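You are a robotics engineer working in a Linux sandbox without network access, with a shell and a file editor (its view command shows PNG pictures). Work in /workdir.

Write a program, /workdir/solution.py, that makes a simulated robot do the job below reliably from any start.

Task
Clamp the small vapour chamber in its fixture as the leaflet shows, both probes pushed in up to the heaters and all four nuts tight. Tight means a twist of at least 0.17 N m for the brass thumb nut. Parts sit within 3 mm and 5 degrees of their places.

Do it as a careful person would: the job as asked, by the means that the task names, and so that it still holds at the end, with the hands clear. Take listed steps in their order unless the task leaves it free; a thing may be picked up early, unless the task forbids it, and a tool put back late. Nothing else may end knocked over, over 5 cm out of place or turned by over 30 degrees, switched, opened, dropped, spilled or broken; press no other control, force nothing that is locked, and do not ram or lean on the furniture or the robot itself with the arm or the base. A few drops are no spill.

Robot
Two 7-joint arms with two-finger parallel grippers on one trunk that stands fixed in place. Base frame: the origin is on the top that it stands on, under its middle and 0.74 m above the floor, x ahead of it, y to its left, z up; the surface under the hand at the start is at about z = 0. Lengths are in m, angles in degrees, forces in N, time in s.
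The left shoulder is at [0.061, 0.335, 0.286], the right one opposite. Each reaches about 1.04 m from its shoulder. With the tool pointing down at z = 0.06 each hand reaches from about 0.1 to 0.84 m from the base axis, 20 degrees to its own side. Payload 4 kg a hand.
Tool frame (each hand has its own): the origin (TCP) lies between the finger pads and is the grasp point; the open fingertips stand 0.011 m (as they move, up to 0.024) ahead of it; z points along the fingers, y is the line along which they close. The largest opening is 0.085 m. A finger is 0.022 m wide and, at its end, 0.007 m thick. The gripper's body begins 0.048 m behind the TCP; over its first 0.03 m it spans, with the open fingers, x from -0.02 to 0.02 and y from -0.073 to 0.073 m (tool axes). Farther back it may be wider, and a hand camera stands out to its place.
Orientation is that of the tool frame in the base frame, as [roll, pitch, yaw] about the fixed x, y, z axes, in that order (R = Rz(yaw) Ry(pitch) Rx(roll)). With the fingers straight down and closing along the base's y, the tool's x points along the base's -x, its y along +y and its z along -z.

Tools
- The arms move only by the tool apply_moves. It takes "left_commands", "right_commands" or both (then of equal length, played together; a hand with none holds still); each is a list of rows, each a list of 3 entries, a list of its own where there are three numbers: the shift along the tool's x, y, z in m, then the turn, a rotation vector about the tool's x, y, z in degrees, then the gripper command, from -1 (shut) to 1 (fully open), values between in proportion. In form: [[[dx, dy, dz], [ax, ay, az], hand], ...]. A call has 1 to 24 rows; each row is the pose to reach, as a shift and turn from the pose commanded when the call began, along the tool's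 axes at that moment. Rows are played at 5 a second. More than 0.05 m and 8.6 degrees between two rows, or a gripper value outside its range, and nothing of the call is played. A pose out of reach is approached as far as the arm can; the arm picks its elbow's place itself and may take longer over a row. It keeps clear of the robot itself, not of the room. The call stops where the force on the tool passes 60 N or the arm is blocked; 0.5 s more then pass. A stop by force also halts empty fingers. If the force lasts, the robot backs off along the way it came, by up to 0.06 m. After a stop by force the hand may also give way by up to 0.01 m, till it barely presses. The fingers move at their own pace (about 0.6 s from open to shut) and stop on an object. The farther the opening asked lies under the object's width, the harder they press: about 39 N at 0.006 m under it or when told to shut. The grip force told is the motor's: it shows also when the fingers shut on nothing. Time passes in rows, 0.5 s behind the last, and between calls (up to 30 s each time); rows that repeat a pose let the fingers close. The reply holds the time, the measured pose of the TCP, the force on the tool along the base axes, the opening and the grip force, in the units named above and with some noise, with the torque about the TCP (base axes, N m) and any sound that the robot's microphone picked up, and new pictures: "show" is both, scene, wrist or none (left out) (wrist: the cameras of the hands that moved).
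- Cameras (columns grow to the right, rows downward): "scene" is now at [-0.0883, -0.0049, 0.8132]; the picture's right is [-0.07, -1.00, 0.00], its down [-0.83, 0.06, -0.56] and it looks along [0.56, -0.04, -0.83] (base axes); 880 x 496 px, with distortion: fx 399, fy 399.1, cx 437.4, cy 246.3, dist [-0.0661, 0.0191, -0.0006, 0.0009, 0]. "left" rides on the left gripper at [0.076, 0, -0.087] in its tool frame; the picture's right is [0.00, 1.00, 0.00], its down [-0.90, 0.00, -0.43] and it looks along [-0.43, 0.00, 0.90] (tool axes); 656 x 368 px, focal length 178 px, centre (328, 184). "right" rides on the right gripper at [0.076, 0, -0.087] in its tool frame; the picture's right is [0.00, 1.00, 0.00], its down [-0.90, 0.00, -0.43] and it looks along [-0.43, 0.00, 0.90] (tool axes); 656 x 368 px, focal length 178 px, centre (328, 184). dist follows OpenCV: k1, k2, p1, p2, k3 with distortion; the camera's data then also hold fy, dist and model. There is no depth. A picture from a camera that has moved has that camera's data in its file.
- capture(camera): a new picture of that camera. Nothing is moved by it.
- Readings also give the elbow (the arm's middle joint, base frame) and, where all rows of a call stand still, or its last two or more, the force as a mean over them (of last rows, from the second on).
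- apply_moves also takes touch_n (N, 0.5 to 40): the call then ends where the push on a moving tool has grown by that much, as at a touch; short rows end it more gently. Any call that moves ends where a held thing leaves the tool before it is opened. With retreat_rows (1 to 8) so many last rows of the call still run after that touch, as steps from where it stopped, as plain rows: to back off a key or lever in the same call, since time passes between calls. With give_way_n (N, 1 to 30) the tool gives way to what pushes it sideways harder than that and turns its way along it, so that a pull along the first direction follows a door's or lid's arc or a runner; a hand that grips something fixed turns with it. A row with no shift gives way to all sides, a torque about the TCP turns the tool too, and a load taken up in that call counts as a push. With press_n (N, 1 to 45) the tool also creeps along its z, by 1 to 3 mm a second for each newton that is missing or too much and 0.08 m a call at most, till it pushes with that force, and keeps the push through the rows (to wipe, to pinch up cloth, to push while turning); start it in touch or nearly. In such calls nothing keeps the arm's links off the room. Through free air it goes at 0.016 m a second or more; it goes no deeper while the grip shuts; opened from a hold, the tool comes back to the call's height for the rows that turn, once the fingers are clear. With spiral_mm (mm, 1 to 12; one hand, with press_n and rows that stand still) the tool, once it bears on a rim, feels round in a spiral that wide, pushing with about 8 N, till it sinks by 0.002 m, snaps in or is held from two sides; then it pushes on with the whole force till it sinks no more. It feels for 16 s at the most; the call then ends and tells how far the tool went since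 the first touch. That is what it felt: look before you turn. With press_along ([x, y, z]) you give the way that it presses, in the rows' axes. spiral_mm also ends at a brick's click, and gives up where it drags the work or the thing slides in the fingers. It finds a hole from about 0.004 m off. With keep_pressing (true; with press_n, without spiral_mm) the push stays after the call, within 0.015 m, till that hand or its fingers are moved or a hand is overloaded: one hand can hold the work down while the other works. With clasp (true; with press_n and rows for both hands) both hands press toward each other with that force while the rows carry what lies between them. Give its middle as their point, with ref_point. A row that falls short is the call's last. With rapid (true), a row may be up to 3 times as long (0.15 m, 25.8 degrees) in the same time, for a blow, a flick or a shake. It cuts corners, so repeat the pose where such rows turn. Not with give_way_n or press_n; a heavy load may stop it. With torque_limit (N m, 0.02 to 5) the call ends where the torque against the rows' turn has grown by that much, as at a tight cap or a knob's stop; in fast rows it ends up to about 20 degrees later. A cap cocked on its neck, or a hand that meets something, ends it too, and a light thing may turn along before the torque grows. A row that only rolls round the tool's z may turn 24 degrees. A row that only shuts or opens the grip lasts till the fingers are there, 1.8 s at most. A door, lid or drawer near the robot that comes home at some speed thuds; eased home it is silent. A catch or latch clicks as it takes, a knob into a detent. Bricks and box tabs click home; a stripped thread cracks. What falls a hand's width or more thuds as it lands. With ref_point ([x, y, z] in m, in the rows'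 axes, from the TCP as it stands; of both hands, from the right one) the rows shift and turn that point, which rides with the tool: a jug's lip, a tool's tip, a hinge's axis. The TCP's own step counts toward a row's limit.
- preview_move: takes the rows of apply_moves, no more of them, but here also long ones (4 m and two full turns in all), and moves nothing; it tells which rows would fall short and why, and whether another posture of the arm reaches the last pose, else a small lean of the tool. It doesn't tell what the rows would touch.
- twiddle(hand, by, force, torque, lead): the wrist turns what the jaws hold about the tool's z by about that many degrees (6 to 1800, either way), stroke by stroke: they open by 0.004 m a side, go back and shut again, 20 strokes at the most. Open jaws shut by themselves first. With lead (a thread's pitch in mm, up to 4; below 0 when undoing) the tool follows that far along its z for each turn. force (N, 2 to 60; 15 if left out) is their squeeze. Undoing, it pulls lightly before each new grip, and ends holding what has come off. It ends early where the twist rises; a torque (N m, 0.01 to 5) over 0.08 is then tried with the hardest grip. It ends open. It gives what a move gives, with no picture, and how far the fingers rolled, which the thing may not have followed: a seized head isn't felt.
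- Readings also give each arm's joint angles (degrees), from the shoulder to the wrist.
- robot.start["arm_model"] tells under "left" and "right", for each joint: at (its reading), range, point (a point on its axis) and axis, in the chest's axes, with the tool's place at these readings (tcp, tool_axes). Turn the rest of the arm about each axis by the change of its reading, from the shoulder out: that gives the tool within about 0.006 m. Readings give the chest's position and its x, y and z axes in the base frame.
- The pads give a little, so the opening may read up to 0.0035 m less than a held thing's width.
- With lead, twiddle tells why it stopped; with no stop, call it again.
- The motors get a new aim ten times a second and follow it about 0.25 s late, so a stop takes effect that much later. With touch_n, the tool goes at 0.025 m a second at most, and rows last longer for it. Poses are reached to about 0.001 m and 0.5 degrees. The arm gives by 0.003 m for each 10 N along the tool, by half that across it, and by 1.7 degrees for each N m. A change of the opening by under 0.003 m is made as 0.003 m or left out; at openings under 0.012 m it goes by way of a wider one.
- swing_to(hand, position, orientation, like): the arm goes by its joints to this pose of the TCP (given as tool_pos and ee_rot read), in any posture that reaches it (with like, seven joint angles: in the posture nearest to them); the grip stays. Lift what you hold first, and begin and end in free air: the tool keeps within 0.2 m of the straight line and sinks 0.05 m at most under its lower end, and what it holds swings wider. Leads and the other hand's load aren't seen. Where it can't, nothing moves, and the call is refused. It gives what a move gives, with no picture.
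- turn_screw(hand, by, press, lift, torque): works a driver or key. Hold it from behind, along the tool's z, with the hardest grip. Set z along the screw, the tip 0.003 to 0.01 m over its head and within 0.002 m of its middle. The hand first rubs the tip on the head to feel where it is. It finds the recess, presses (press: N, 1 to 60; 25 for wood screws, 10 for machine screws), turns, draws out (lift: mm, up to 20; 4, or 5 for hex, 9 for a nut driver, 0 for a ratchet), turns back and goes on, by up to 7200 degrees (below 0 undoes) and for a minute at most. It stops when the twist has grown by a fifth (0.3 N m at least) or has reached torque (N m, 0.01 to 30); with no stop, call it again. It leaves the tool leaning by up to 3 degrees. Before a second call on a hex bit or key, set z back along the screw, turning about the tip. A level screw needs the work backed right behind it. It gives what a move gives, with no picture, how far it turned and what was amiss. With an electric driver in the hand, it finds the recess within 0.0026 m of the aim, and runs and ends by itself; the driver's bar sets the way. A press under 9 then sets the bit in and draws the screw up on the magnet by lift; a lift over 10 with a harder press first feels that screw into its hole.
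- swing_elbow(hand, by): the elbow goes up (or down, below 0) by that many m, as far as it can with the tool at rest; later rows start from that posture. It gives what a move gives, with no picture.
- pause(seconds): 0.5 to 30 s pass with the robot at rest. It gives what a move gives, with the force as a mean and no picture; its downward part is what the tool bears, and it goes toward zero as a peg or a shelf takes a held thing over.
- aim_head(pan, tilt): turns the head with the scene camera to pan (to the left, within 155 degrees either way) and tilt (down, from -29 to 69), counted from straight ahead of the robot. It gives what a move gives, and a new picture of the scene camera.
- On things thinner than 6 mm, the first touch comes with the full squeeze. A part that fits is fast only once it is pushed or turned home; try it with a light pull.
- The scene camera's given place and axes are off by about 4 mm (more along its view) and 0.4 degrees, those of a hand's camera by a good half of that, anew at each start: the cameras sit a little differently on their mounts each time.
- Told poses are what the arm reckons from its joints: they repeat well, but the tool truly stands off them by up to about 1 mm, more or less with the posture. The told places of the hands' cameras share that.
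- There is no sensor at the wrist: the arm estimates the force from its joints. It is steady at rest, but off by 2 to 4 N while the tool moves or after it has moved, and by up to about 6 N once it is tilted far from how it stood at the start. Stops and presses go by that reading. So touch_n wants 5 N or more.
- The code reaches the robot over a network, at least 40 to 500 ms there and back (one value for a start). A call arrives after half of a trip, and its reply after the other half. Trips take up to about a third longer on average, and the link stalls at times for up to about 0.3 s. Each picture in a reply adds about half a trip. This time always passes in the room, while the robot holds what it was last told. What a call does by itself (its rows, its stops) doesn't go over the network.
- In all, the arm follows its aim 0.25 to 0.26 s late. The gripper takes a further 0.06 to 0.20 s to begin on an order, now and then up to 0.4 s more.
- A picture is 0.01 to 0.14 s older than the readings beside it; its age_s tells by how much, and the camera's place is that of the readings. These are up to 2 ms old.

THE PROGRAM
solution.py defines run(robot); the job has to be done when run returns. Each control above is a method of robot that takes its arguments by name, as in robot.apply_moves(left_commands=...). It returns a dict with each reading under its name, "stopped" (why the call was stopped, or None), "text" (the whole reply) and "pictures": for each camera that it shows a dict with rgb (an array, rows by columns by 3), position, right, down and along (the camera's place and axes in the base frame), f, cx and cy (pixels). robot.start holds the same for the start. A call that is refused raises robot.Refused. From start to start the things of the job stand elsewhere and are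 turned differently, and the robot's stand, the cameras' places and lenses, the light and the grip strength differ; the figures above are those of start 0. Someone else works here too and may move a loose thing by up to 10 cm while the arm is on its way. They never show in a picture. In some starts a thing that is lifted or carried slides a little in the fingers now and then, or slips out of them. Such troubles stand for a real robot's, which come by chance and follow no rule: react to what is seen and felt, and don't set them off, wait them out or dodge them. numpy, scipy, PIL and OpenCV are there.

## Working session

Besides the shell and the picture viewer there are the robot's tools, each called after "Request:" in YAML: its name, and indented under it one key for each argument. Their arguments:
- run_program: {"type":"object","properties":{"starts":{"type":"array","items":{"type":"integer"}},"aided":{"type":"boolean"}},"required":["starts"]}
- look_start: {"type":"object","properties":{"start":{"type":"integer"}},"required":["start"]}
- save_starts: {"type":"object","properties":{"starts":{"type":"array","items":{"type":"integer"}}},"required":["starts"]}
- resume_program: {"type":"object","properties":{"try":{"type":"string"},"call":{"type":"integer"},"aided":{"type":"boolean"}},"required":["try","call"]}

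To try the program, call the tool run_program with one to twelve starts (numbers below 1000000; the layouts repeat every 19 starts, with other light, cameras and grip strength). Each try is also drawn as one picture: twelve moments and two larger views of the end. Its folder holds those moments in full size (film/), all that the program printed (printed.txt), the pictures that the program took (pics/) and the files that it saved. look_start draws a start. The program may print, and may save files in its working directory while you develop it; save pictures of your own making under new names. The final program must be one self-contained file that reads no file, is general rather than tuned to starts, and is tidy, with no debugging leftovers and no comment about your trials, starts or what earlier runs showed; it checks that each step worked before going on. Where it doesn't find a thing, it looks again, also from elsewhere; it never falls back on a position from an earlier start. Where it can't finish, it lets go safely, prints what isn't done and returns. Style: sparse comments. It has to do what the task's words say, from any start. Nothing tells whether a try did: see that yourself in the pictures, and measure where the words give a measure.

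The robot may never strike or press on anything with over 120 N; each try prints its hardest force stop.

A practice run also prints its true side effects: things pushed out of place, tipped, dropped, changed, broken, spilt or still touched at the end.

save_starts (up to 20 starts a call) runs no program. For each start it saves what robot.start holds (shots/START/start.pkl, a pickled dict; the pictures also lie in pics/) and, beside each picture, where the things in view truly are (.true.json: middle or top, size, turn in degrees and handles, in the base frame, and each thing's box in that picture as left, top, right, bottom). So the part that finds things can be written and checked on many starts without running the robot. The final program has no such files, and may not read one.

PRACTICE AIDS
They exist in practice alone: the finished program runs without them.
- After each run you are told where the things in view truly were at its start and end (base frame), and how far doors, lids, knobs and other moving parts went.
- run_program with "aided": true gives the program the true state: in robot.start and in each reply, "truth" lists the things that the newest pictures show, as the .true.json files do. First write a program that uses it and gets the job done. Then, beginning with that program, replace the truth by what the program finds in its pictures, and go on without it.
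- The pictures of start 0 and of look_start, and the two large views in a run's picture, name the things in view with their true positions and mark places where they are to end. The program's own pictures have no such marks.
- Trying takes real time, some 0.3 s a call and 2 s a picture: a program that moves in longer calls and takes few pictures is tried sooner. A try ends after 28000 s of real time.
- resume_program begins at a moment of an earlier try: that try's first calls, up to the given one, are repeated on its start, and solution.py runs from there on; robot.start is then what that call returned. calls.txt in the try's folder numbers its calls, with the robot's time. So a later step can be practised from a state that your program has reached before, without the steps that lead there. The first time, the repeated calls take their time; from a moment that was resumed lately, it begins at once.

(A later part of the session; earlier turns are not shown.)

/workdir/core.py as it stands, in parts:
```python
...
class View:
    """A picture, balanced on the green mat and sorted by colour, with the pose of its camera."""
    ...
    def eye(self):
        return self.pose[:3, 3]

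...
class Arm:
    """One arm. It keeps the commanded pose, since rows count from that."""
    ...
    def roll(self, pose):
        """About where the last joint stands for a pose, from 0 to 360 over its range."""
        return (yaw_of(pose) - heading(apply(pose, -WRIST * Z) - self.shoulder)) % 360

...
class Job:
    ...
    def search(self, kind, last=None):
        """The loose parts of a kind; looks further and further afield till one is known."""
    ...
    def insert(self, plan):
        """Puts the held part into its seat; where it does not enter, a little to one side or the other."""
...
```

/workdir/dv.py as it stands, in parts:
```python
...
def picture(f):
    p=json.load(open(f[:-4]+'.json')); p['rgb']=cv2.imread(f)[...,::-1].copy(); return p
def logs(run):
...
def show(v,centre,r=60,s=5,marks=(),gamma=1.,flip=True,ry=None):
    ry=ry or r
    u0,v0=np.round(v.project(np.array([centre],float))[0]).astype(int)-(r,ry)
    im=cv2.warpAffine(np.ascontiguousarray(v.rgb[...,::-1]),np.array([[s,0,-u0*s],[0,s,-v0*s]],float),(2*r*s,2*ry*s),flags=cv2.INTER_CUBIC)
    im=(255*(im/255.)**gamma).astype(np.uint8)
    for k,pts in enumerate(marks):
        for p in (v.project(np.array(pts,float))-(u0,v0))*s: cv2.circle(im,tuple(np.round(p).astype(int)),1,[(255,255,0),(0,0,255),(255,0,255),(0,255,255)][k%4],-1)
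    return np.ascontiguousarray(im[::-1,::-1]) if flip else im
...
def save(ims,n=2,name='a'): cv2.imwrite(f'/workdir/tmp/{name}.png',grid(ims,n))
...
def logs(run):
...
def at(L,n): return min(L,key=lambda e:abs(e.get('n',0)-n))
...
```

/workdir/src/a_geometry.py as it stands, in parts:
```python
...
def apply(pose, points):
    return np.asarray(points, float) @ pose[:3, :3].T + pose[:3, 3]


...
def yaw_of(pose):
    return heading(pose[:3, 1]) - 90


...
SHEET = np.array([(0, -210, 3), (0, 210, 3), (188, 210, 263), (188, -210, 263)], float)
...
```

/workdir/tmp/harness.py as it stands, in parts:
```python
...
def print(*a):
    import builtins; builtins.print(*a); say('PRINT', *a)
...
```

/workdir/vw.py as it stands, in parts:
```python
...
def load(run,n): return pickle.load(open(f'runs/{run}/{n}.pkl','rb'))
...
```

```bash
cd /workdir; cat tmp/replan.py | head -40; cat tmp/harness.py; grep -n "leant" runs/0*/trace.txt | head -20; grep -l "leant" runs/*/printed.txt
```

```text
"""rebuild the job at a logged call: replan.job_at(RUN, n)"""
import sys; sys.path.insert(0,"/workdir"); sys.path.insert(0,"/workdir/tmp")
from dv import *
from st import bench_of
import time
class R:
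    class Refused(Exception): pass
    def __init__(s): s.start=pickle.load(open('/workdir/shots/0/start.pkl','rb'))
    def preview_move(s,**k): return {}
def job_at(run,n):
    L=[e for e in logs(run) if e['n']<=n]; e=L[-1]; j=Job(R()); j.bench=bench_of(e)
    for a in j.arms: a.aim=a.pose=a.home
    j.active=j.arms[e['side']=='right']; j.active.aim=j.active.pose=e['tool']
    for v in [view(x) for x in L if x['file']][:40]: j.bench.bare|=v.sees(j.bench.cells)&v.has('mat',j.bench.cells)
    return j
if __name__=='__main__':
    j=job_at(sys.argv[1],int(sys.argv[2])); b=j.bench; kind=sys.argv[3]
    0 and print([(p.kind,p.spot.round().tolist(),round(p.score,2)) for p in b.loose if p.score>.25])
    p=b.candidates(kind)[0]; print('free',[s.round().tolist() for s in b.free_spots(p)][:20])
    print('places',len(list(itertools.islice(j.places(p,np.eye(4)),16)))); t=time.time(); q=j.plan(p,b.open_steps(kind)[0]); print(q and (q.cost,q.place[:3,3]),time.time()-t)


import pickle, time, sys, traceback
np.set_printoptions(precision=1, suppress=True, linewidth=200)
LOG, STATE = [], {'t': 0.0, 'n': 0}
def print(*a):
    import builtins; builtins.print(*a); say('PRINT', *a)
def say(*a):
    import builtins
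    with open('trace.txt', 'a') as f: builtins.print(f"{STATE['n']:4d} {STATE['t']:6.1f}", *a, file=f)
def rel(a, b):
    d = inv(a) @ b
    return np.r_[d[:3, 3], turn_between(np.eye(4), d)]
def brief(x):
    if isinstance(x, Arm): return x.side[0].upper()
    if isinstance(x, Step): return x.name
    if isinstance(x, Part): return f'{x.kind}{x.spot} y{yaw_of(x.pose):.0f} t{tilt_of(x.pose):.0f} s{x.score:.2f} p{x.pixel:.1f}' + 'S' * bool(x.studied)
    if isinstance(x, Plan): return f'<{brief(x.arm)} c{x.cost:.1f} {brief(x.part)} w{x.grasp.width} t{slant(x.pick@x.grasp.offset):.0f},{slant(x.place@x.grasp.offset):.0f} {x.step.name if x.step else "via"+brief(x.place)}{" ENTERED"*x.entered}>'
    if isinstance(x, np.ndarray) and x.shape == (4, 4): return f'{x[:3, 3]}y{yaw_of(x):.0f}t{tilt_of(x):.0f}'
    if isinstance(x, np.ndarray) and x.size < 8: return str(x)
    if isinstance(x, (str, int, float, bool, np.bool_, type(None))): return str(x)[:12]
    return ''
class Spy:
    def __init__(self, robot): self.r = robot; self.start = robot.start; self.Refused = robot.Refused
    def __getattr__(self, name):
        def call(**k):
            STATE['n'] += 1
            try: r = STATE.get('inject', lambda r, name, k: None)(self.r, name, k) or getattr(self.r, name)(**k)
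            except self.r.Refused as e:
                say('REFUSED', name, str(e)[:200]); raise
            STATE['t'] = r.get('time', STATE['t']); STATE['reply'] = r
            odd = {a: b for a, b in r.items() if not a.startswith(('left', 'right', 'chest', 'head', 'time', 'text', 'pictures', 'truth', 'stopped', 'taken'))}
            if name == 'preview_move':
                if 'every row' not in r['text']: say('PREVIEW', r['text'][:220].replace('\n', ' '))
            elif r.get('stopped') or odd:
                s = 'left' if 'left_commands' in k or k.get('hand') == 'left' else 'right'
                if not ('touch_n' in k and 'as was asked' in str(r['stopped']) and not odd):
                    say('  .', name, str(r.get('stopped'))[:160], str(odd)[:300], r.get(s + '_tool_pos'), r.get(s + '_force'), r.get(s + '_moment'), r.get(s + '_gripper_width'))
            if name in ('swing_to', 'aim_head'): say('  .', name, k)
            return r
        return call
def traced(cls, name, after=None):
    f = getattr(cls, name)
    def g(self, *a, **k):
        t0 = time.process_time()
        try: r = f(self, *a, **k)
        except Trouble as e:
            say('TROUBLE in', name, e); raise
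        text = after(self, r, *a) if after else ' '.join(map(brief, a)) + ' -> ' + brief(r)
        if text: say(name, text, f'cpu{time.process_time() - t0:.0f}' * (time.process_time() - t0 > 3))
        return r
    setattr(cls, name, g)
def logged(self, view):
    job = STATE['job']; fr = sys._getframe(2); names = []
    plan = None
    while fr:
        if fr.f_code.co_name not in ('g', 'look', 'call'): names.append(fr.f_code.co_name)
        plan = plan or fr.f_locals.get('plan')
        fr = fr.f_back
    LOG.append(dict(tag='/'.join(names[:4]), n=STATE['n'], side=self.side, told=view.tool @ CAMERA, pose=view.pose, tool=view.tool, width=self.width,
                    truth=STATE['reply'].get('truth'), fixture=job.bench.fixture, leaflet=job.bench.leaflet, done=[s.name for s in job.bench.done],
                    loose=[(p.kind, p.pose, p.score, p.pixel, p.studied) for p in job.bench.loose],
                    plan=plan and dict(kind=plan.part.kind, pick=plan.pick, place=plan.place, held=plan.held.copy(), step=plan.step and plan.step.name)))
    pickle.dump(LOG, open('log.pkl', 'wb'))
def census(job):
    return ' '.join(f'{k}:' + ','.join(f'{p.score:.1f}' for p in job.bench.candidates(k) if p.score > 0.25) for k in NEEDED)
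def instrument():
    traced(Arm, 'look', logged)
    traced(Arm, 'feel', lambda s, r, goal, *a: norm(rel(goal, s.pose)[:3]) > 4.2 and f'{rel(goal, s.pose)} F{s.reply[s.side + "_force"]}')
    traced(Job, 'gauge', lambda s, r, arm: f'{brief(arm)} {brief(s.bench.fixture)} leaflet {brief(s.bench.leaflet)} mount {np.median(arm.mounts, 0)} {census(s)}')
    traced(Job, 'plan', lambda s, r, part, *a: brief(r) if r else 'NONE ' + brief(part))
    traced(Job, 'agrees', lambda s, r, plan, part, v: (not r or part.score < 0.6) and f'{r} {brief(part)}')
    traced(Job, 'take', lambda s, r, plan: f'w{plan.arm.width:.1f} held {rel(inv(plan.grasp.offset), plan.held)} j{plan.arm.joints.round()}')
    traced(Job, 'check_hold', lambda s, r, plan: norm(rel(inv(plan.grasp.offset), plan.held)) > 1.2 and f'w{plan.arm.width:.1f} {rel(inv(plan.grasp.offset), plan.held)}')
    traced(Job, 'insert', lambda s, r, plan: f'{plan.step.name} {rel(plan.place, plan.arm.pose @ plan.held)}')
    for n in ('glance', 'follow', 'straighten', 'audit', 'nudge'): traced(Job, n)
    for n in ('set_down', 'put_aside', 'screw'): traced(Job, n, lambda *a: '.')
    traced(Job, 'go', lambda *a: None)
    feel = Arm.feel
    def felt(self, goal, *a):
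        feel(self, goal, *a); STATE['felt'] = (self.side[0], round((self.pose - goal)[2, 3] - 5, 1), self.reply[self.side + '_force'])
    Arm.feel = felt
    press = Job.press
    def pressed(self, step):
        STATE['felt'] = None; r = press(self, step); say('press', step.name, r, STATE['felt'], sys._getframe(1).f_code.co_name); return r
    Job.press = pressed
    traced(Bench, 'sits', lambda s, r, step, v: None if r or r is None else f'{step.name} False')
    def studied(s, part, kind, spot, views):
        F = lambda c: apply(inv(s.fixture), c).round()
        near = [f"{F(np.multiply(t['centre'], 1000))}t{t['tilt']}" for t in STATE['reply'].get('truth') or [] if t['name'].endswith(kind) and norm(np.multiply(t['centre'], 1000)[:2] - spot[:2]) < 200]
        mid = part and apply(part.pose, dict(probe=(25, 0, 0), chamber=(7, 0, 0), sink=(0, 0, 12)).get(kind, (0, 0, 0)))
        return f'{kind} {spot} ' + (f'F{F(mid)}t{np.degrees(np.arccos(np.clip(part.pose[2, 2], -1, 1))):.0f} s{part.score:.2f}' if part else 'NONE') + ' TRUTH ' + ' '.join(near)
    traced(Bench, 'study', studied)
    init = Job.__init__
    def keep(self, robot): init(self, robot); STATE['job'] = self
    Job.__init__ = keep
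plain_run = run
def run(robot):
    instrument()
    try: plain_run(Spy(robot))
    except Exception: say(traceback.format_exc()); print(traceback.format_exc()[-600:])
    say('END cpu', round(time.process_time()))
runs/017_start6/trace.txt:6:  53   88.6   . apply_moves stopped in row 6 (right hand): the arm was blocked (hand on something outside); the commanded pose is now the measured one {'the right wrist leant on something, up to 17 N': '', 'stops so far': 1} [0.3583, -0.3661, 0.1448] [-1.7, -1.5, -1.5] [0.02, 0.28, -0.44] 0.0852
runs/017_start6/trace.txt:8:  55   90.6   . apply_moves stopped in row 4 (right hand): the arm was blocked; the commanded pose is now the measured one {'the right wrist leant on something, up to 48 N': '', 'hardest press of base, trunk or arm so far': '39 N', 'stops so far': 2} [0.3547, -0.368, 0.1498] [-2.6, -2.2, 0.9] [-0.48, 0.34, -0.54] 0.0852
runs/033_start304/trace.txt:16: 106  189.1   . apply_moves None {'the right upper arm leant on something, up to 41 N': '', 'hardest press of base, trunk or arm so far': '41 N'} [0.8863, -0.1237, 0.0349] [0.8, -0.6, -0.3] [0.04, -0.03, 0.33] 0.03
runs/033_start304/trace.txt:20: 107  190.6   . apply_moves None {'the right upper arm leant on something, up to 41 N': '', 'hardest press of base, trunk or arm so far': '41 N'} [0.8858, -0.1237, 0.0346] [0.8, -0.7, -0.4] [0.03, 0.02, 0.14] 0.0352
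runs/033_start304/trace.txt:21: 108  192.1   . apply_moves None {'the right upper arm leant on something, up to 41 N': '', 'hardest press of base, trunk or arm so far': '41 N'} [0.8802, -0.1235, 0.042] [1.5, 0.6, -0.9] [-0.1, 0.04, 0.06] 0.0352
runs/033_start304/trace.txt:22: 109  193.8   . apply_moves None {'the right upper arm leant on something, up to 20 N': '', 'hardest press of base, trunk or arm so far': '41 N'} [0.8611, -0.1185, 0.0706] [1.5, 1.0, -1.2] [-0.11, -0.12, 0.1] 0.0352
runs/033_start304/trace.txt:33: 127  224.2   . apply_moves None {'the right upper arm leant on something, up to 39 N': '', 'hardest press of base, trunk or arm so far': '41 N'} [0.8831, -0.1227, 0.0369] [1.1, -1.3, -0.7] [0.13, 0.13, 0.18] 0.0304
runs/033_start304/trace.txt:37: 128  225.4   . apply_moves None {'the right upper arm leant on something, up to 41 N': '', 'hardest press of base, trunk or arm so far': '41 N'} [0.8835, -0.1233, 0.0369] [1.0, -1.4, -0.9] [-0.06, -0.04, 0.31] 0.0352
runs/033_start304/trace.txt:38: 129  227.2   . apply_moves None {'the right upper arm leant on something, up to 41 N': '', 'hardest press of base, trunk or arm so far': '41 N'} [0.8768, -0.1224, 0.0435] [2.5, -1.9, -0.7] [0.15, 0.11, 0.33] 0.0352
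runs/033_start304/trace.txt:39: 130  228.8   . apply_moves None {'the right upper arm leant on something, up to 24 N': '', 'hardest press of base, trunk or arm so far': '41 N'} [0.8582, -0.1167, 0.0722] [2.6, 0.5, -0.2] [-0.03, -0.12, 0.05] 0.0352
runs/033_start305/trace.txt:49: 267  379.5   . apply_moves None {'the right upper arm leant on something, up to 50 N': '', 'hardest press of base, trunk or arm so far': '49 N'} [0.6892, 0.0365, 0.0438] [0.2, 0.4, -1.9] [-0.3, 0.01, -0.06] 0.05
runs/034_start305/printed.txt
runs/035_start304/printed.txt
```

```bash
cd /workdir; cat runs/035_start304/printed.txt | sed -n 40,80p; tail -30 solution.py; ls runs/035_start304 runs/033_start304 | head -30
```

```text
right_finger_force: 0.1
right_joint angles: [18.5, 79.6, -10.3, 22.2, 32.7, 56.3, -48.0]
right_elbow: [0.4539, -0.204, 0.3629]
right hand out of reach, approached as far as the arm can: row 1
the right upper arm leant on something, up to 40 N
chest position: [-0.0, 0.0001, 0.2859]
chest axes: [[1.0, 0.0, 0.0003], [0.0, 1.0, -0.0004], [-0.0003, 0.0004, 1.0]]
head pan, tilt: [-45.0, 45.0]
hardest press of base, trunk or arm so far: 41 N
        self.retighten()
        self.audit()
        self.build()
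        self.bench.done = [step for step in STEPS if not step.thread or self.press(step)]
        if self.bench.open_steps():
            raise Trouble("the stack stands too high")


def run(robot):
    job = Job(robot)
    try:
        job.work()
        print("The stack is built and clamped.")
    except Trouble as trouble:
        steps = job.bench.open_steps() if job.bench else STEPS
        print(f"Not finished, since {trouble}. Not done: {', '.join(step.name for step in steps)}.")
    with contextlib.suppress(Trouble):
        job.park()

np.set_printoptions(precision=1, suppress=True, linewidth=200)
def run(robot):
    r=robot.start
    print(r['text'][:1500])
    r['arm_model']=dict(left=dict(point=[0,[.0607,.3353,0]]),right=dict(point=[0,[.0607,-.3353,0]]))
    j=Job(robot); arm=j.arms[1]
    print(arm.joints,r['right_elbow'],arm.links(arm.pose))
    robot.aim_head(pan=-45,tilt=45)
    print(robot.preview_move(**arm.rows([moved(arm.aim,50*Z)]))['text'])
    r=robot.swing_elbow(hand='right',by=0.3); print(r['text'][:900])
    robot.capture(camera='scene')
runs/033_start304:
calls.txt
film
film.png
log.pkl
pics
printed.txt
solution.py
trace.txt

runs/035_start304:
calls.txt
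film
film.png
pics
printed.txt
solution.py
```

```bash
cd /workdir; cat > tmp/ov.py <<'EOF'
import sys; sys.path.insert(0,'/workdir'); sys.path.insert(0,'/workdir/tmp')
from dv import *
S=pickle.load(open('/workdir/shots/0/start.pkl','rb'))
def fk(side,q):
    m=S['arm_model'][side]; P=np.array(m['point'])*1e3+(0,0,285.8); A=np.array(m['axis']); T=np.eye(4); pts=[];axs=[]
    for p,a,d in zip(P,A,np.subtract(q,m['at'])):
        pts.append(apply(T,p)); axs.append(T[:3,:3]@a)
        R=np.eye(4); R[:3,:3]=Rotation.from_rotvec(a/norm(a)*np.radians(d)).as_matrix(); R[:3,3]=p-R[:3,:3]@p; T=T@R
    return np.array(pts),np.array(axs),apply(T,np.array(m['tcp'])*1e3+(0,0,285.8))
if __name__=='__main__':
  ims=[]
  for run,pic,n,q in (('033_start304','035_start304/pics/133',106,[18.6,79.7,-10.3,21.8,32.7,56.5,-47.9]),('033_start305','034_start305/pics/306',267,[0.7,78,-60.7,49.7,36,57.6,56.1])):
    e=at(logs(run),n); p=picture(f'/workdir/runs/{pic}_scene.png'); v=View(p); v.rgb=p['rgb']
    pts,axs,tcp=fk('right',q); print(pts,axs,tcp)
    print([t for t in e['truth'] if 'leaf' in t['name']], e['leaflet'][:3,3],yaw_of(e['leaflet']))
    print(apply(e['leaflet'],SHEET))
    line=np.concatenate([np.linspace(a,b,30) for a,b in zip(pts,pts[1:])])
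    sh=apply(e['leaflet'],SHEET); sh=np.concatenate([np.linspace(a,b,40) for a,b in zip(sh,np.roll(sh,1,0))])
    ims.append(show(v,(350,-300,220),r=150,ry=130,s=4,marks=[line,sh],flip=False))
  save(ims,1)
EOF
python tmp/ov.py
```

```text
[[  60.   -330.    157.5 ]
 [  61.7  -335.05  285.8 ]
 [ 259.97 -275.14  323.44]
 [ 453.92 -203.25  362.16]
 [ 640.67 -119.17  322.97]
 [ 736.69  -79.18  302.44]
 [ 817.65 -103.06  157.76]] [[ 0.    0.    1.  ]
 [-0.32  0.95  0.  ]
 [-0.93 -0.31 -0.18]
 [-0.34  0.92  0.18]
 [-0.91 -0.38  0.19]
 [-0.42  0.83 -0.37]
 [-0.48  0.14  0.86]] [ 886.36 -123.43   35.17]
[] [ 422.61 -175.9     0.  ] -90.34815339757637
[[ 212.62 -174.62    3.  ]
 [ 632.61 -177.17    3.  ]
 [ 631.47 -365.17  263.  ]
 [ 211.47 -362.62  263.  ]]
[[  60.   -330.    157.5 ]
 [  60.07 -335.32  285.8 ]
 [ 265.95 -339.27  329.56]
 [ 470.49 -333.64  378.73]
 [ 615.62 -190.11  336.12]
 [ 689.96 -118.52  311.82]
 [ 689.82  -34.87  166.7 ]] [[ 0.    0.    1.  ]
 [-0.01  1.    0.  ]
 [-0.98 -0.01 -0.21]
 [-0.19  0.49  0.85]
 [-0.7  -0.67  0.23]
 [-0.56  0.72  0.41]
 [ 0.   -0.5   0.87]] [689.83  35.96  43.63]
[{'name': 'test stack leaflet', 'centre': [0.522, -0.317, 0.133], 'size': [0.42, 0.193, 0.265], 'yaw': -180.0, 'tilt': 0, 'foot_top_z': [0.0, 0.265]}] [ 526.41 -222.03    0.  ] -90.04389411838413
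[[ 316.41 -221.87    3.  ]
 [ 736.41 -222.19    3.  ]
 [ 736.27 -410.19  263.  ]
 [ 316.27 -409.87  263.  ]]
```

View /workdir/tmp/a.png

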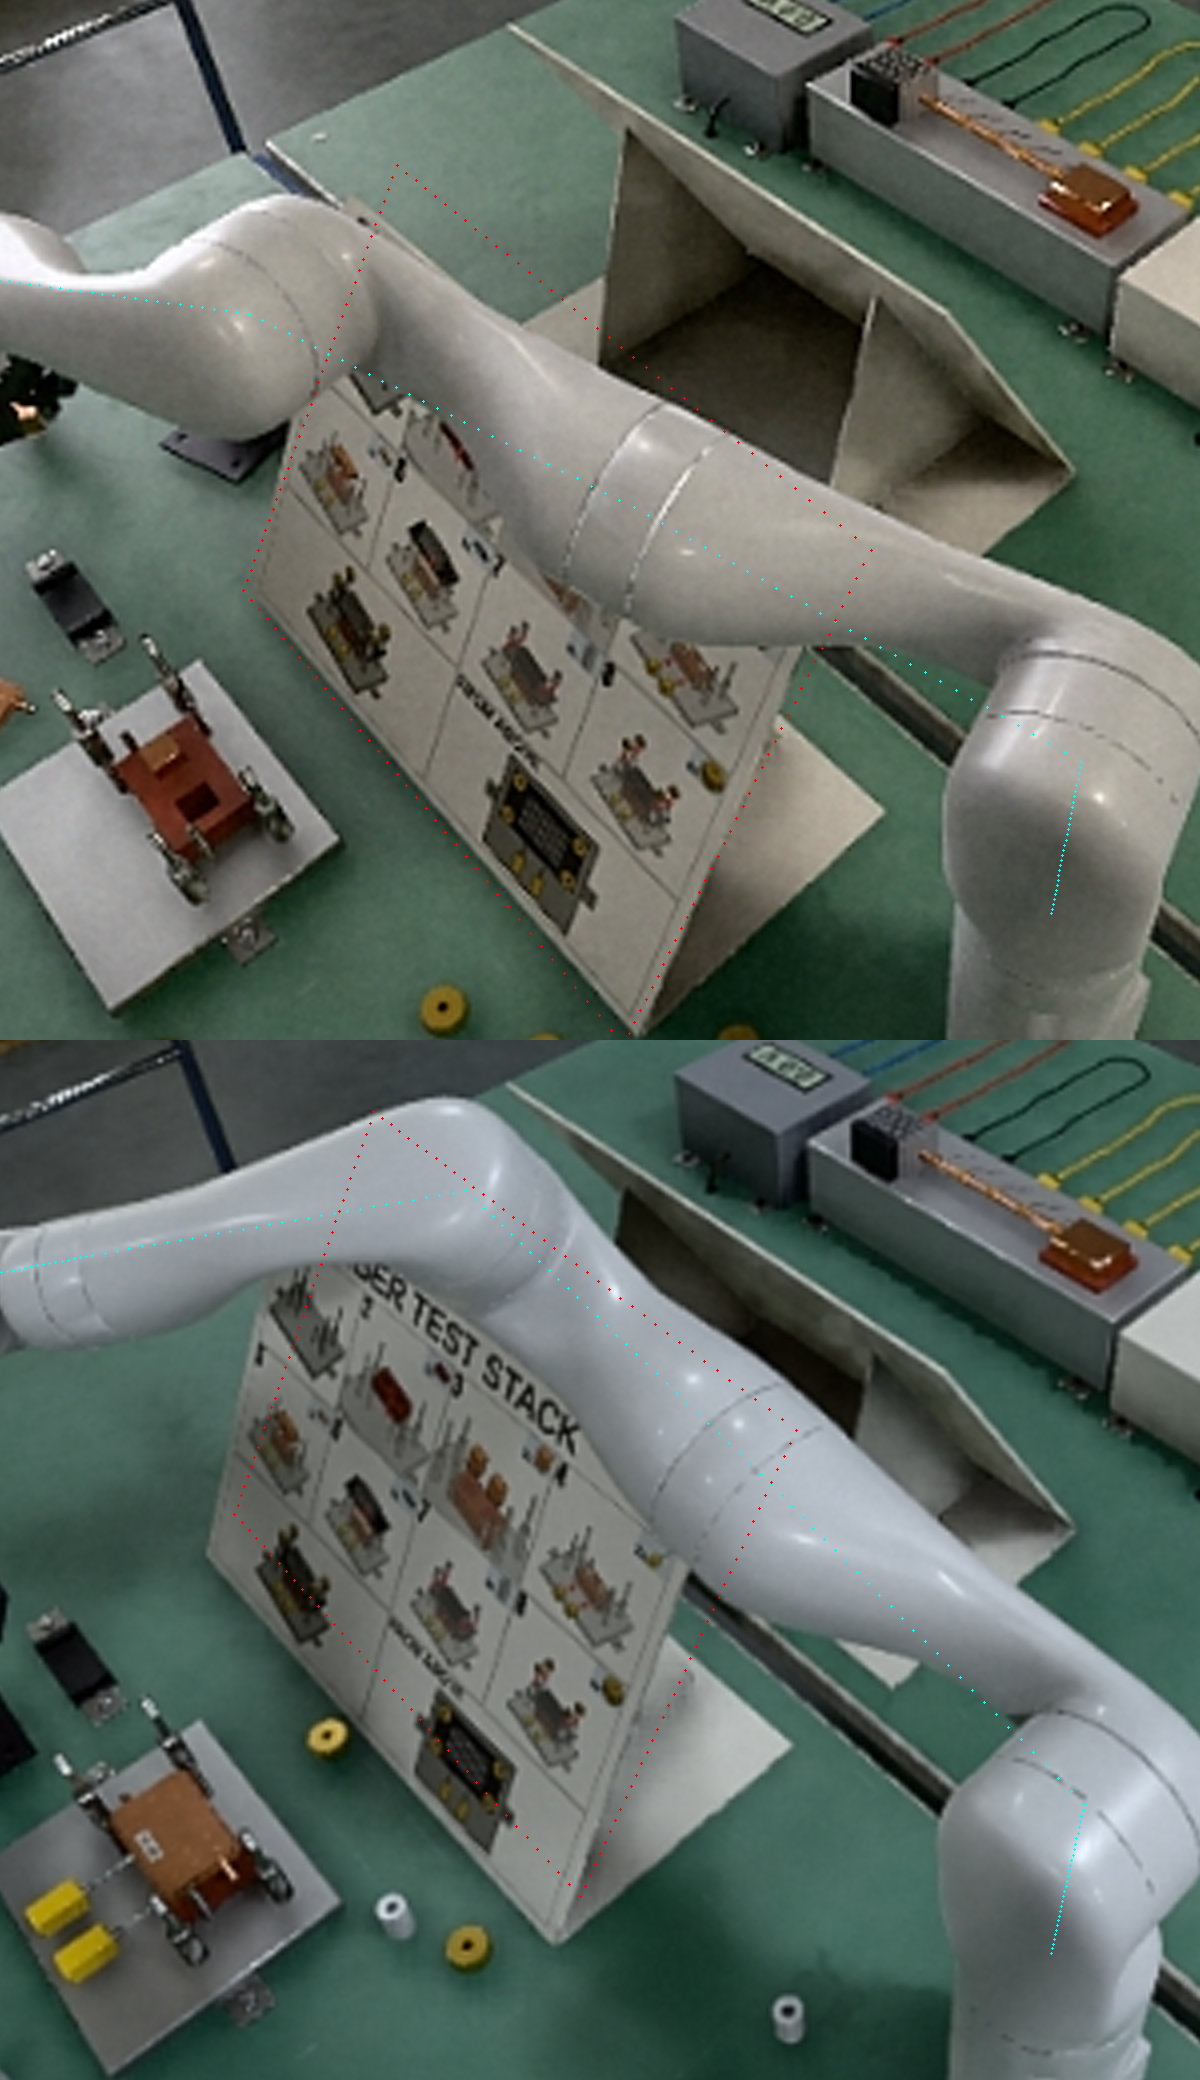

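```bash
cd /workdir; cat tr.sh; sed -n 42,58p runs/033_start305/trace.txt | cut -c1-230; echo; sed -n 8,45p runs/033_start304/trace.txt | cut -c1-200; sed -n 262,270p runs/033_start305/calls.txt | cut -c1-300
```

```text
#!/bin/sh
# tr.sh RUN_startS [from to]
f=/workdir/runs/$1/trace.txt
grep -v "\. apply_moves None\|capture None\|as was asked" $f | awk -v a=${2:-0} -v b=${3:-99999} '$1>=a && $1<=b' | sed 's,{"[lr][a-z ]*joints[^]]*\]\},,; s,; the commanded pose is now the measured one,,' | cut -c1-${W:-190}
 217  310.9 take w15.9 held [-0.3  0.   0.2  0.  -0.   0. ] j[ 69.  47. -12.  94.   1.  48. -42.] 
 227  325.8 insert probe 2 [-0.9  0.8  0.8 -0.1 -0.1 -0.1] 
 231  330.1 plan <R c11.5 chamber[750.9 -18.    2.2] y-189 t0 s0.83 p0.9 w50 t12,12 chamber> 
 244  348.0 take w50.0 held [ 0.5  0.  -0.6  0.   0.   0. ] j[ 23.  73. -16.  35.  25.  65. -46.] 
 251  359.0 insert chamber [-0.5 -0.2 -0.1 -0.2  0.4 -0.2] 
 255  363.1 plan <R c11.9 sink[ 869.4 -172.6    4. ] y15 t0 s0.65 p1.7 w50 t30,30 via[689.5  43.    4. ]y-90t0> 
 265  374.0 take w50.0 held [ 0.7  0.   0.2  0.  -0.   0. ] j[ -1.  69. -28.  52.  36.  35. -13.] 
 267  379.5   . apply_moves None {'the right upper arm leant on something, up to 50 N': '', 'hardest press of base, trunk or arm so far': '49 N'} [0.6892, 0.0365, 0.0438] [0.2, 0.4, -1.9] [-0.3, 0.01, -0.06] 0.05
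 268  381.1   . apply_moves stopped in row 5 (right hand): the force on the tool changed by as much as was asked; the commanded pose now lies on the row's line, as far along as the tool go {'hardest press of base, trunk or arm so 
 269  382.2   . apply_moves stopped in row 3 (right hand): the force on the tool changed by as much as was asked; the commanded pose now lies on the row's line, as far along as the tool go {'hardest press of base, trunk or arm so 
 269  382.2 feel [ 4.3  0.9 -5.8  0.   0.   0.1] F[0.0, 0.7, -2.1] 
 270  383.4   . apply_moves None {'hardest press of base, trunk or arm so far': '49 N'} [0.6905, 0.0371, 0.0358] [-0.3, 1.4, 0.4] [-0.3, 0.12, -0.19] 0.0605
 271  384.8   . apply_moves None {'hardest press of base, trunk or arm so far': '49 N'} [0.6905, 0.0312, 0.0459] [-0.3, -0.3, -1.5] [0.12, 0.16, -0.19] 0.0605
 272  386.3   . apply_moves None {'hardest press of base, trunk or arm so far': '49 N'} [0.6903, 0.0125, 0.0771] [0.6, 0.9, 0.1] [-0.12, 0.01, 0.01] 0.0605
 272  386.3 set_down . 
 272  386.3 plan <L c5.7 sink[689.5  43.    4. ] y-90 t0 s0.60 p1.0 w50 t0,0 heat sink> 
 274  391.8   . apply_moves None {'hardest press of base, trunk or arm so far': '49 N'} [0.4876, -0.4353, 0.3177] [-0.6, 0.1, -1.1] [-0.24, -0.08, -0.04] 0.0605

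  79  135.1 insert heater 1 [-0.4  0.1  0.1  0.1 -0.2 -0.1] 
  86  146.5   . aim_head {'pan': 0, 'tilt': 60}
  87  150.2   . aim_head {'pan': -35, 'tilt': 62}
  88  153.9   . aim_head {'pan': 35, 'tilt': 62}
  89  157.2   . aim_head {'pan': 0, 'tilt': 45}
  92  162.5 glance [839.9 131.4   0.6] -> None 
  92  162.5 plan <L c18.3 heater[925.5 -45.3  11.5] y73 t0 s0.80 p1.3 w20 t45,45 via[690.2 104.1  12.1]y-180t0> 
  95  167.5 plan <R c16.9 heater[ 896.2 -125.9   11.5] y73 t0 s0.82 p1.0 w20 t30,30 via[ 690.9 -165.9   12.1]y-225t0> 
 106  189.1   . apply_moves None {'the right upper arm leant on something, up to 41 N': '', 'hardest press of base, trunk or arm so far': '41 N'} [0.8863, -0.1237, 0.0349] [0.8, -0.6, -0.3] [0.04, -0.
 106  189.1 feel [ 4.1 -1.2 -4.4  0.1  0.3 -0. ] F[0.8, -0.6, -0.3] 
 106  189.1 TROUBLE in take the fingers met something above the heater
 106  189.1 PRINT Trying again: the fingers met something above the heater.
 107  190.6   . apply_moves None {'the right upper arm leant on something, up to 41 N': '', 'hardest press of base, trunk or arm so far': '41 N'} [0.8858, -0.1237, 0.0346] [0.8, -0.7, -0.4] [0.03, 0.0
 108  192.1   . apply_moves None {'the right upper arm leant on something, up to 41 N': '', 'hardest press of base, trunk or arm so far': '41 N'} [0.8802, -0.1235, 0.042] [1.5, 0.6, -0.9] [-0.1, 0.04,
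 109  193.8   . apply_moves None {'the right upper arm leant on something, up to 20 N': '', 'hardest press of base, trunk or arm so far': '41 N'} [0.8611, -0.1185, 0.0706] [1.5, 1.0, -1.2] [-0.11, -0.
 111  196.9   . apply_moves None {'hardest press of base, trunk or arm so far': '41 N'} [0.8409, -0.1495, 0.0815] [1.6, 0.3, -1.9] [-0.07, 0.11, 0.22] 0.0853
 114  199.5   . apply_moves None {'hardest press of base, trunk or arm so far': '41 N'} [0.7272, -0.0457, 0.0812] [0.2, 0.8, -1.6] [0.07, -0.04, 0.16] 0.0853
 117  203.2   . apply_moves None {'hardest press of base, trunk or arm so far': '41 N'} [0.846, -0.2536, 0.0817] [1.7, 1.4, 0.3] [-0.21, 0.16, 0.23] 0.0853
 118  203.2 study heater [ 898.5 -127.3   18. ] F[ 60. 386.  12.]t0 s0.61 TRUTH [ 60. 384.  11.]t0 
 118  203.2 plan <R c18.3 heater[ 895.9 -128.7   12.1] y-196 t0 s0.77 p1.0S w20 t30,30 via[630.  103.9  12.1]y0t0> 
 120  213.2   . apply_moves None {'hardest press of base, trunk or arm so far': '41 N'} [0.7265, -0.1502, 0.0773] [0.6, 0.6, 1.4] [-0.07, 0.08, 0.13] 0.0552
 121  216.8   . apply_moves None {'hardest press of base, trunk or arm so far': '41 N'} [0.8576, -0.1195, 0.0724] [0.8, -1.1, -0.8] [0.08, -0.01, 0.28] 0.0552
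 122  217.9   . apply_moves None {'hardest press of base, trunk or arm so far': '41 N'} [0.8578, -0.1174, 0.0717] [0.8, -0.8, -0.9] [0.06, -0.17, 0.23] 0.0552
 125  217.9 agrees True heater[ 896.6 -128.    12.1] y-195 t0 s0.45 p1.0S 
 126  221.2   . apply_moves None {'hardest press of base, trunk or arm so far': '41 N'} [0.862, -0.1175, 0.0654] [0.3, 0.4, -1.1] [-0.2, -0.18, 0.31] 0.0304
 127  224.2   . apply_moves None {'the right upper arm leant on something, up to 39 N': '', 'hardest press of base, trunk or arm so far': '41 N'} [0.8831, -0.1227, 0.0369] [1.1, -1.3, -0.7] [0.13, 0.1
 127  224.2 feel [-3.9  1.6 -4.5 -0.1 -0.4  0.1] F[1.1, -1.3, -0.7] 
 127  224.2 TROUBLE in take the fingers met something above the heater
 127  224.2 PRINT Trying again: the fingers met something above the heater.
 128  225.4   . apply_moves None {'the right upper arm leant on something, up to 41 N': '', 'hardest press of base, trunk or arm so far': '41 N'} [0.8835, -0.1233, 0.0369] [1.0, -1.4, -0.9] [-0.06, -0
 129  227.2   . apply_moves None {'the right upper arm leant on something, up to 41 N': '', 'hardest press of base, trunk or arm so far': '41 N'} [0.8768, -0.1224, 0.0435] [2.5, -1.9, -0.7] [0.15, 0.1
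 130  228.8   . apply_moves None {'the right upper arm leant on something, up to 24 N': '', 'hardest press of base, trunk or arm so far': '41 N'} [0.8582, -0.1167, 0.0722] [2.6, 0.5, -0.2] [-0.03, -0.
 132  235.1   . apply_moves None {'hardest press of base, trunk or arm so far': '41 N'} [0.628, -0.3539, 0.2898] [0.1, 1.5, 1.1] [-0.35, -0.01, 0.12] 0.0853
 133  238.8   . apply_moves None {'hardest press of base, trunk or arm so far': '41 N'} [0.4305, -0.5587, 0.3701] [1.2, -0.3, 0.7] [-0.11, 0.31, 0.12] 0.0853
 134  241.5   . swing_to None {'hardest press of base, trunk or arm so far': '41 N'} [0.4303, -0.5604, 0.3704] [0.4, 1.0, -0.8] [-0.26, 0.02, 0.07] 0.0853
 134  241.5   . swing_to {'hand': 'right', 'position': [0.43, -0.56, 0.37], 'orientation': [180.0, 0.0, -30.000000000000018], 'like': [np.float64(-31.185568902339284), 20, 0, 95, 0, 65, np.float64(1.1
 134  241.5 straighten R -> True 
 136  247.2   . apply_moves None {'hardest press of base, trunk or arm so far': '41 N'} [0.8406, -0.1481, 0.0951] [1.2, -0.4, -1.6] [0.08, 0.07, 0.36] 0.0853
262 371.7 s apply_moves
263 372.7 s apply_moves
264 374.0 s apply_moves
265 374.1 s capture
266 375.3 s apply_moves
267 379.5 s apply_moves
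268 381.1 s apply_moves
269 382.2 s apply_moves
270 383.4 s apply_moves
```

```bash
cd /workdir; cat > tmp/jstat.py <<'EOF'
import sys; sys.path.insert(0,'/workdir'); sys.path.insert(0,'/workdir/tmp')
from ov import *
import re
class R: start=S
arms={s:Arm(R,s) for s in ('left','right')}
for f in sorted(glob.glob('/workdir/runs/03[13]_*/trace.txt')):
    side=None; out=[]
    for l in open(f):
        m=re.search(r'plan <([LR])',l)
        if m: side=m.group(1)
        m=re.search(r'take .* j\[(.*)\]',l)
        if m:
            q=np.array(m.group(1).split(),float); s={'L':'left','R':'right'}[side]; pts,axs,tcp=fk(s,q)
            sh,el,wr=pts[1],pts[3],pts[5]; al=(wr-sh)/norm(wr-sh); up=Z-al*al[2]; up/=norm(up); o=np.cross(up,al)*arms[s].sign
            out.append(f"{side}{np.degrees(np.arctan2((el-sh)@o,(el-sh)@up)):.0f}")
    n=int(f.split('start')[1].split('/')[0]); print(n,n%19,' '.join(out))
EOF
python tmp/jstat.py
```

```text
200 10 R29 R17 R2 R49 R-18 R-24 R-1 L4 L39 R-8 R3 R-3 R9 R8 R-9 R-2 R1 R-24 R1 R2 R2 R-19 R4 R2
201 11 R7 R19 R10 R12 L5 L11 L16 L-2 L2 R18 L-12 R4 R-0 R3 R2 R9 R-2 L5 L21 L11 L17 L14 L31 L13 L16 L14 L32
202 12 L4 R21 L21 L6 L10 R23 R26 R13 R16 R15 R18 R34 R-3 L10 L10 L16 L15 L17 L13 L15 L14 L17 L14
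203 13 R12 L5 R35 R5 R-7 R12 R-16 L41 L16 L20 R-19 L18 L18 L8 L-1 L-30 L-3 R4 R-33 R14 L17 L14 L17 L15 L17 L14 L18
204 14 R31 L-4 L8 L13 L3 R-4 R15 L-2 L13 R6 L13 R2 R16 R7 R0 R7 L22 L24 L12 L15 L12 L17 L13 L15
205 15 
206 16 R23 L6 R35 R-0 L30 L23 L22 L17 R14 R11 R2 R-2 L28 L-20 L-7 R3 R9 R-13 R-21 R-36 L28 L0 L1 L1 L30 L1 L1 L-0 L28
207 17 R11 R33 R0 L11 R-4 L12 L-13 R-10 R-28 R-13 R-38 R-17 R-13 L20 L11 L27 R-5 R5 R-6 R1 R-9 R1 R-8
208 18 
209 0 L9 L17 L12 R5 L3 L6 R17 R12 R2 R1 R2 R-6 R6 L30 L27 R-8 R-16 L25 R18 R-4 L-0 L5 L-6 L26 L-3 R3 R1 R4 R6 R6 R3 R7 L17 L-4 L-1 L13 R-6 R-4 R12 R-3 R12 R-3
210 1 L6 L2 L0 L1 L4 L8 R28 R39 L-15 L-3 R18 R28 L9 R27 R10 R3 L9 L-18 L13 R10 R9 R-4 R11 R-3 R11
211 2 R9 L14 L-2 R7 R5 L-9 L-3 L-6 L-1 L10 L-20 L-17 L-9 R-4 R19 R-1 R21 R-7 R22 R-4 R22 R-6 R22 R-6
205 15 R48 R30 R17 R23 R13 R5 L28 L5 L5 L37 L9 R1 L24 L25 R2 R-6 L12 L34 L11 L16 L14 L16 L14 L18 L15 L16
208 18 R17 R37 L12 R24 R13 L6 R31 L-2 L9 L13 L12 R10 L9 L-4 L17 R27 R-33 R-9 R-9 R-10 R-2 R-2 R-13 R-3 R-3
209 0 L9 L87 L42 R5 L36 L24 L20 L4 L20 L8 L7 L20 R1 R-2 R1 R4 R3 R1 R2 R7 L23 L-1 L-18 L-1 R4 R4 R-11 R5 R-11 R6
300 15 R58 R35 R40 R26 R9 R10 L12 R31 L16 L48 L18 R9 L37 L37 R6 R-6 L12 L34 L12 L17 L13 L16 L13 L17 L12 L14
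301 16 R12 L21 R32 R-10 L49 L51 L54 L45 R-12 R7 R-0 R16 R9 R-4 L56 R3 R22 R7 R9 R7 R23 R7 R10 R8
302 17 R12 R35 R2 L21 R-3 R-8 L6 R-7 R-24 R-11 R-37 R-16 R-13 L38 L11 L12 R-13 R7 R-14 R-4 R-28 R-7 R-23
303 18 R12 R28 L15 R18 R9 R14 R-6 L21 R21 L9 L31 L36 L34 R5 L25 L-4 L17 R21 R20 R-21 R-1 R-43 R-12 R-37 R-11 R-38 R-9 R-32
304 0 L3 R23 L-5 L2 L6 L-5 L-1 R6 R2 R4 R7 R6 R3 R7 L10 L-5 L-18 L13 R3 R4 R-11 R5 R-9 R6
305 1 L11 L2 L13 L8 L1 L18 L-17 L4 L10 R17 R27 L-22 L-3 R17 R31 L9 R31 R9 R3 L9 L-19 L13 R10 R9 R12 R9 R12 R11
306 2 R-1 L7 L-9 L-5 R3 R1 L1 L0 L15 L23 L23 L-1 L-1 L4 R-11 R-9 R-22 R-11 R-35 R-39 R-45 R-48 R-40 R-44 R-40 R-43 R-37
307 3 R-2 R6 R0 L25 R-8 R10 L4 R6 R-7 R20 R2 L1 L19 L-15 L20 R-2 L8 L10 R-12 R-5 L22 L5 R-25 R-15 L15
308 4 R3 L12 L1 L23 R14 R7 L-0 L2 L-28 L-3 R-27 R-2 R-6 R12 R-11 R-2 R-3 R4 R-22 R4 R-1 R12 R-14 R13 R-1
```

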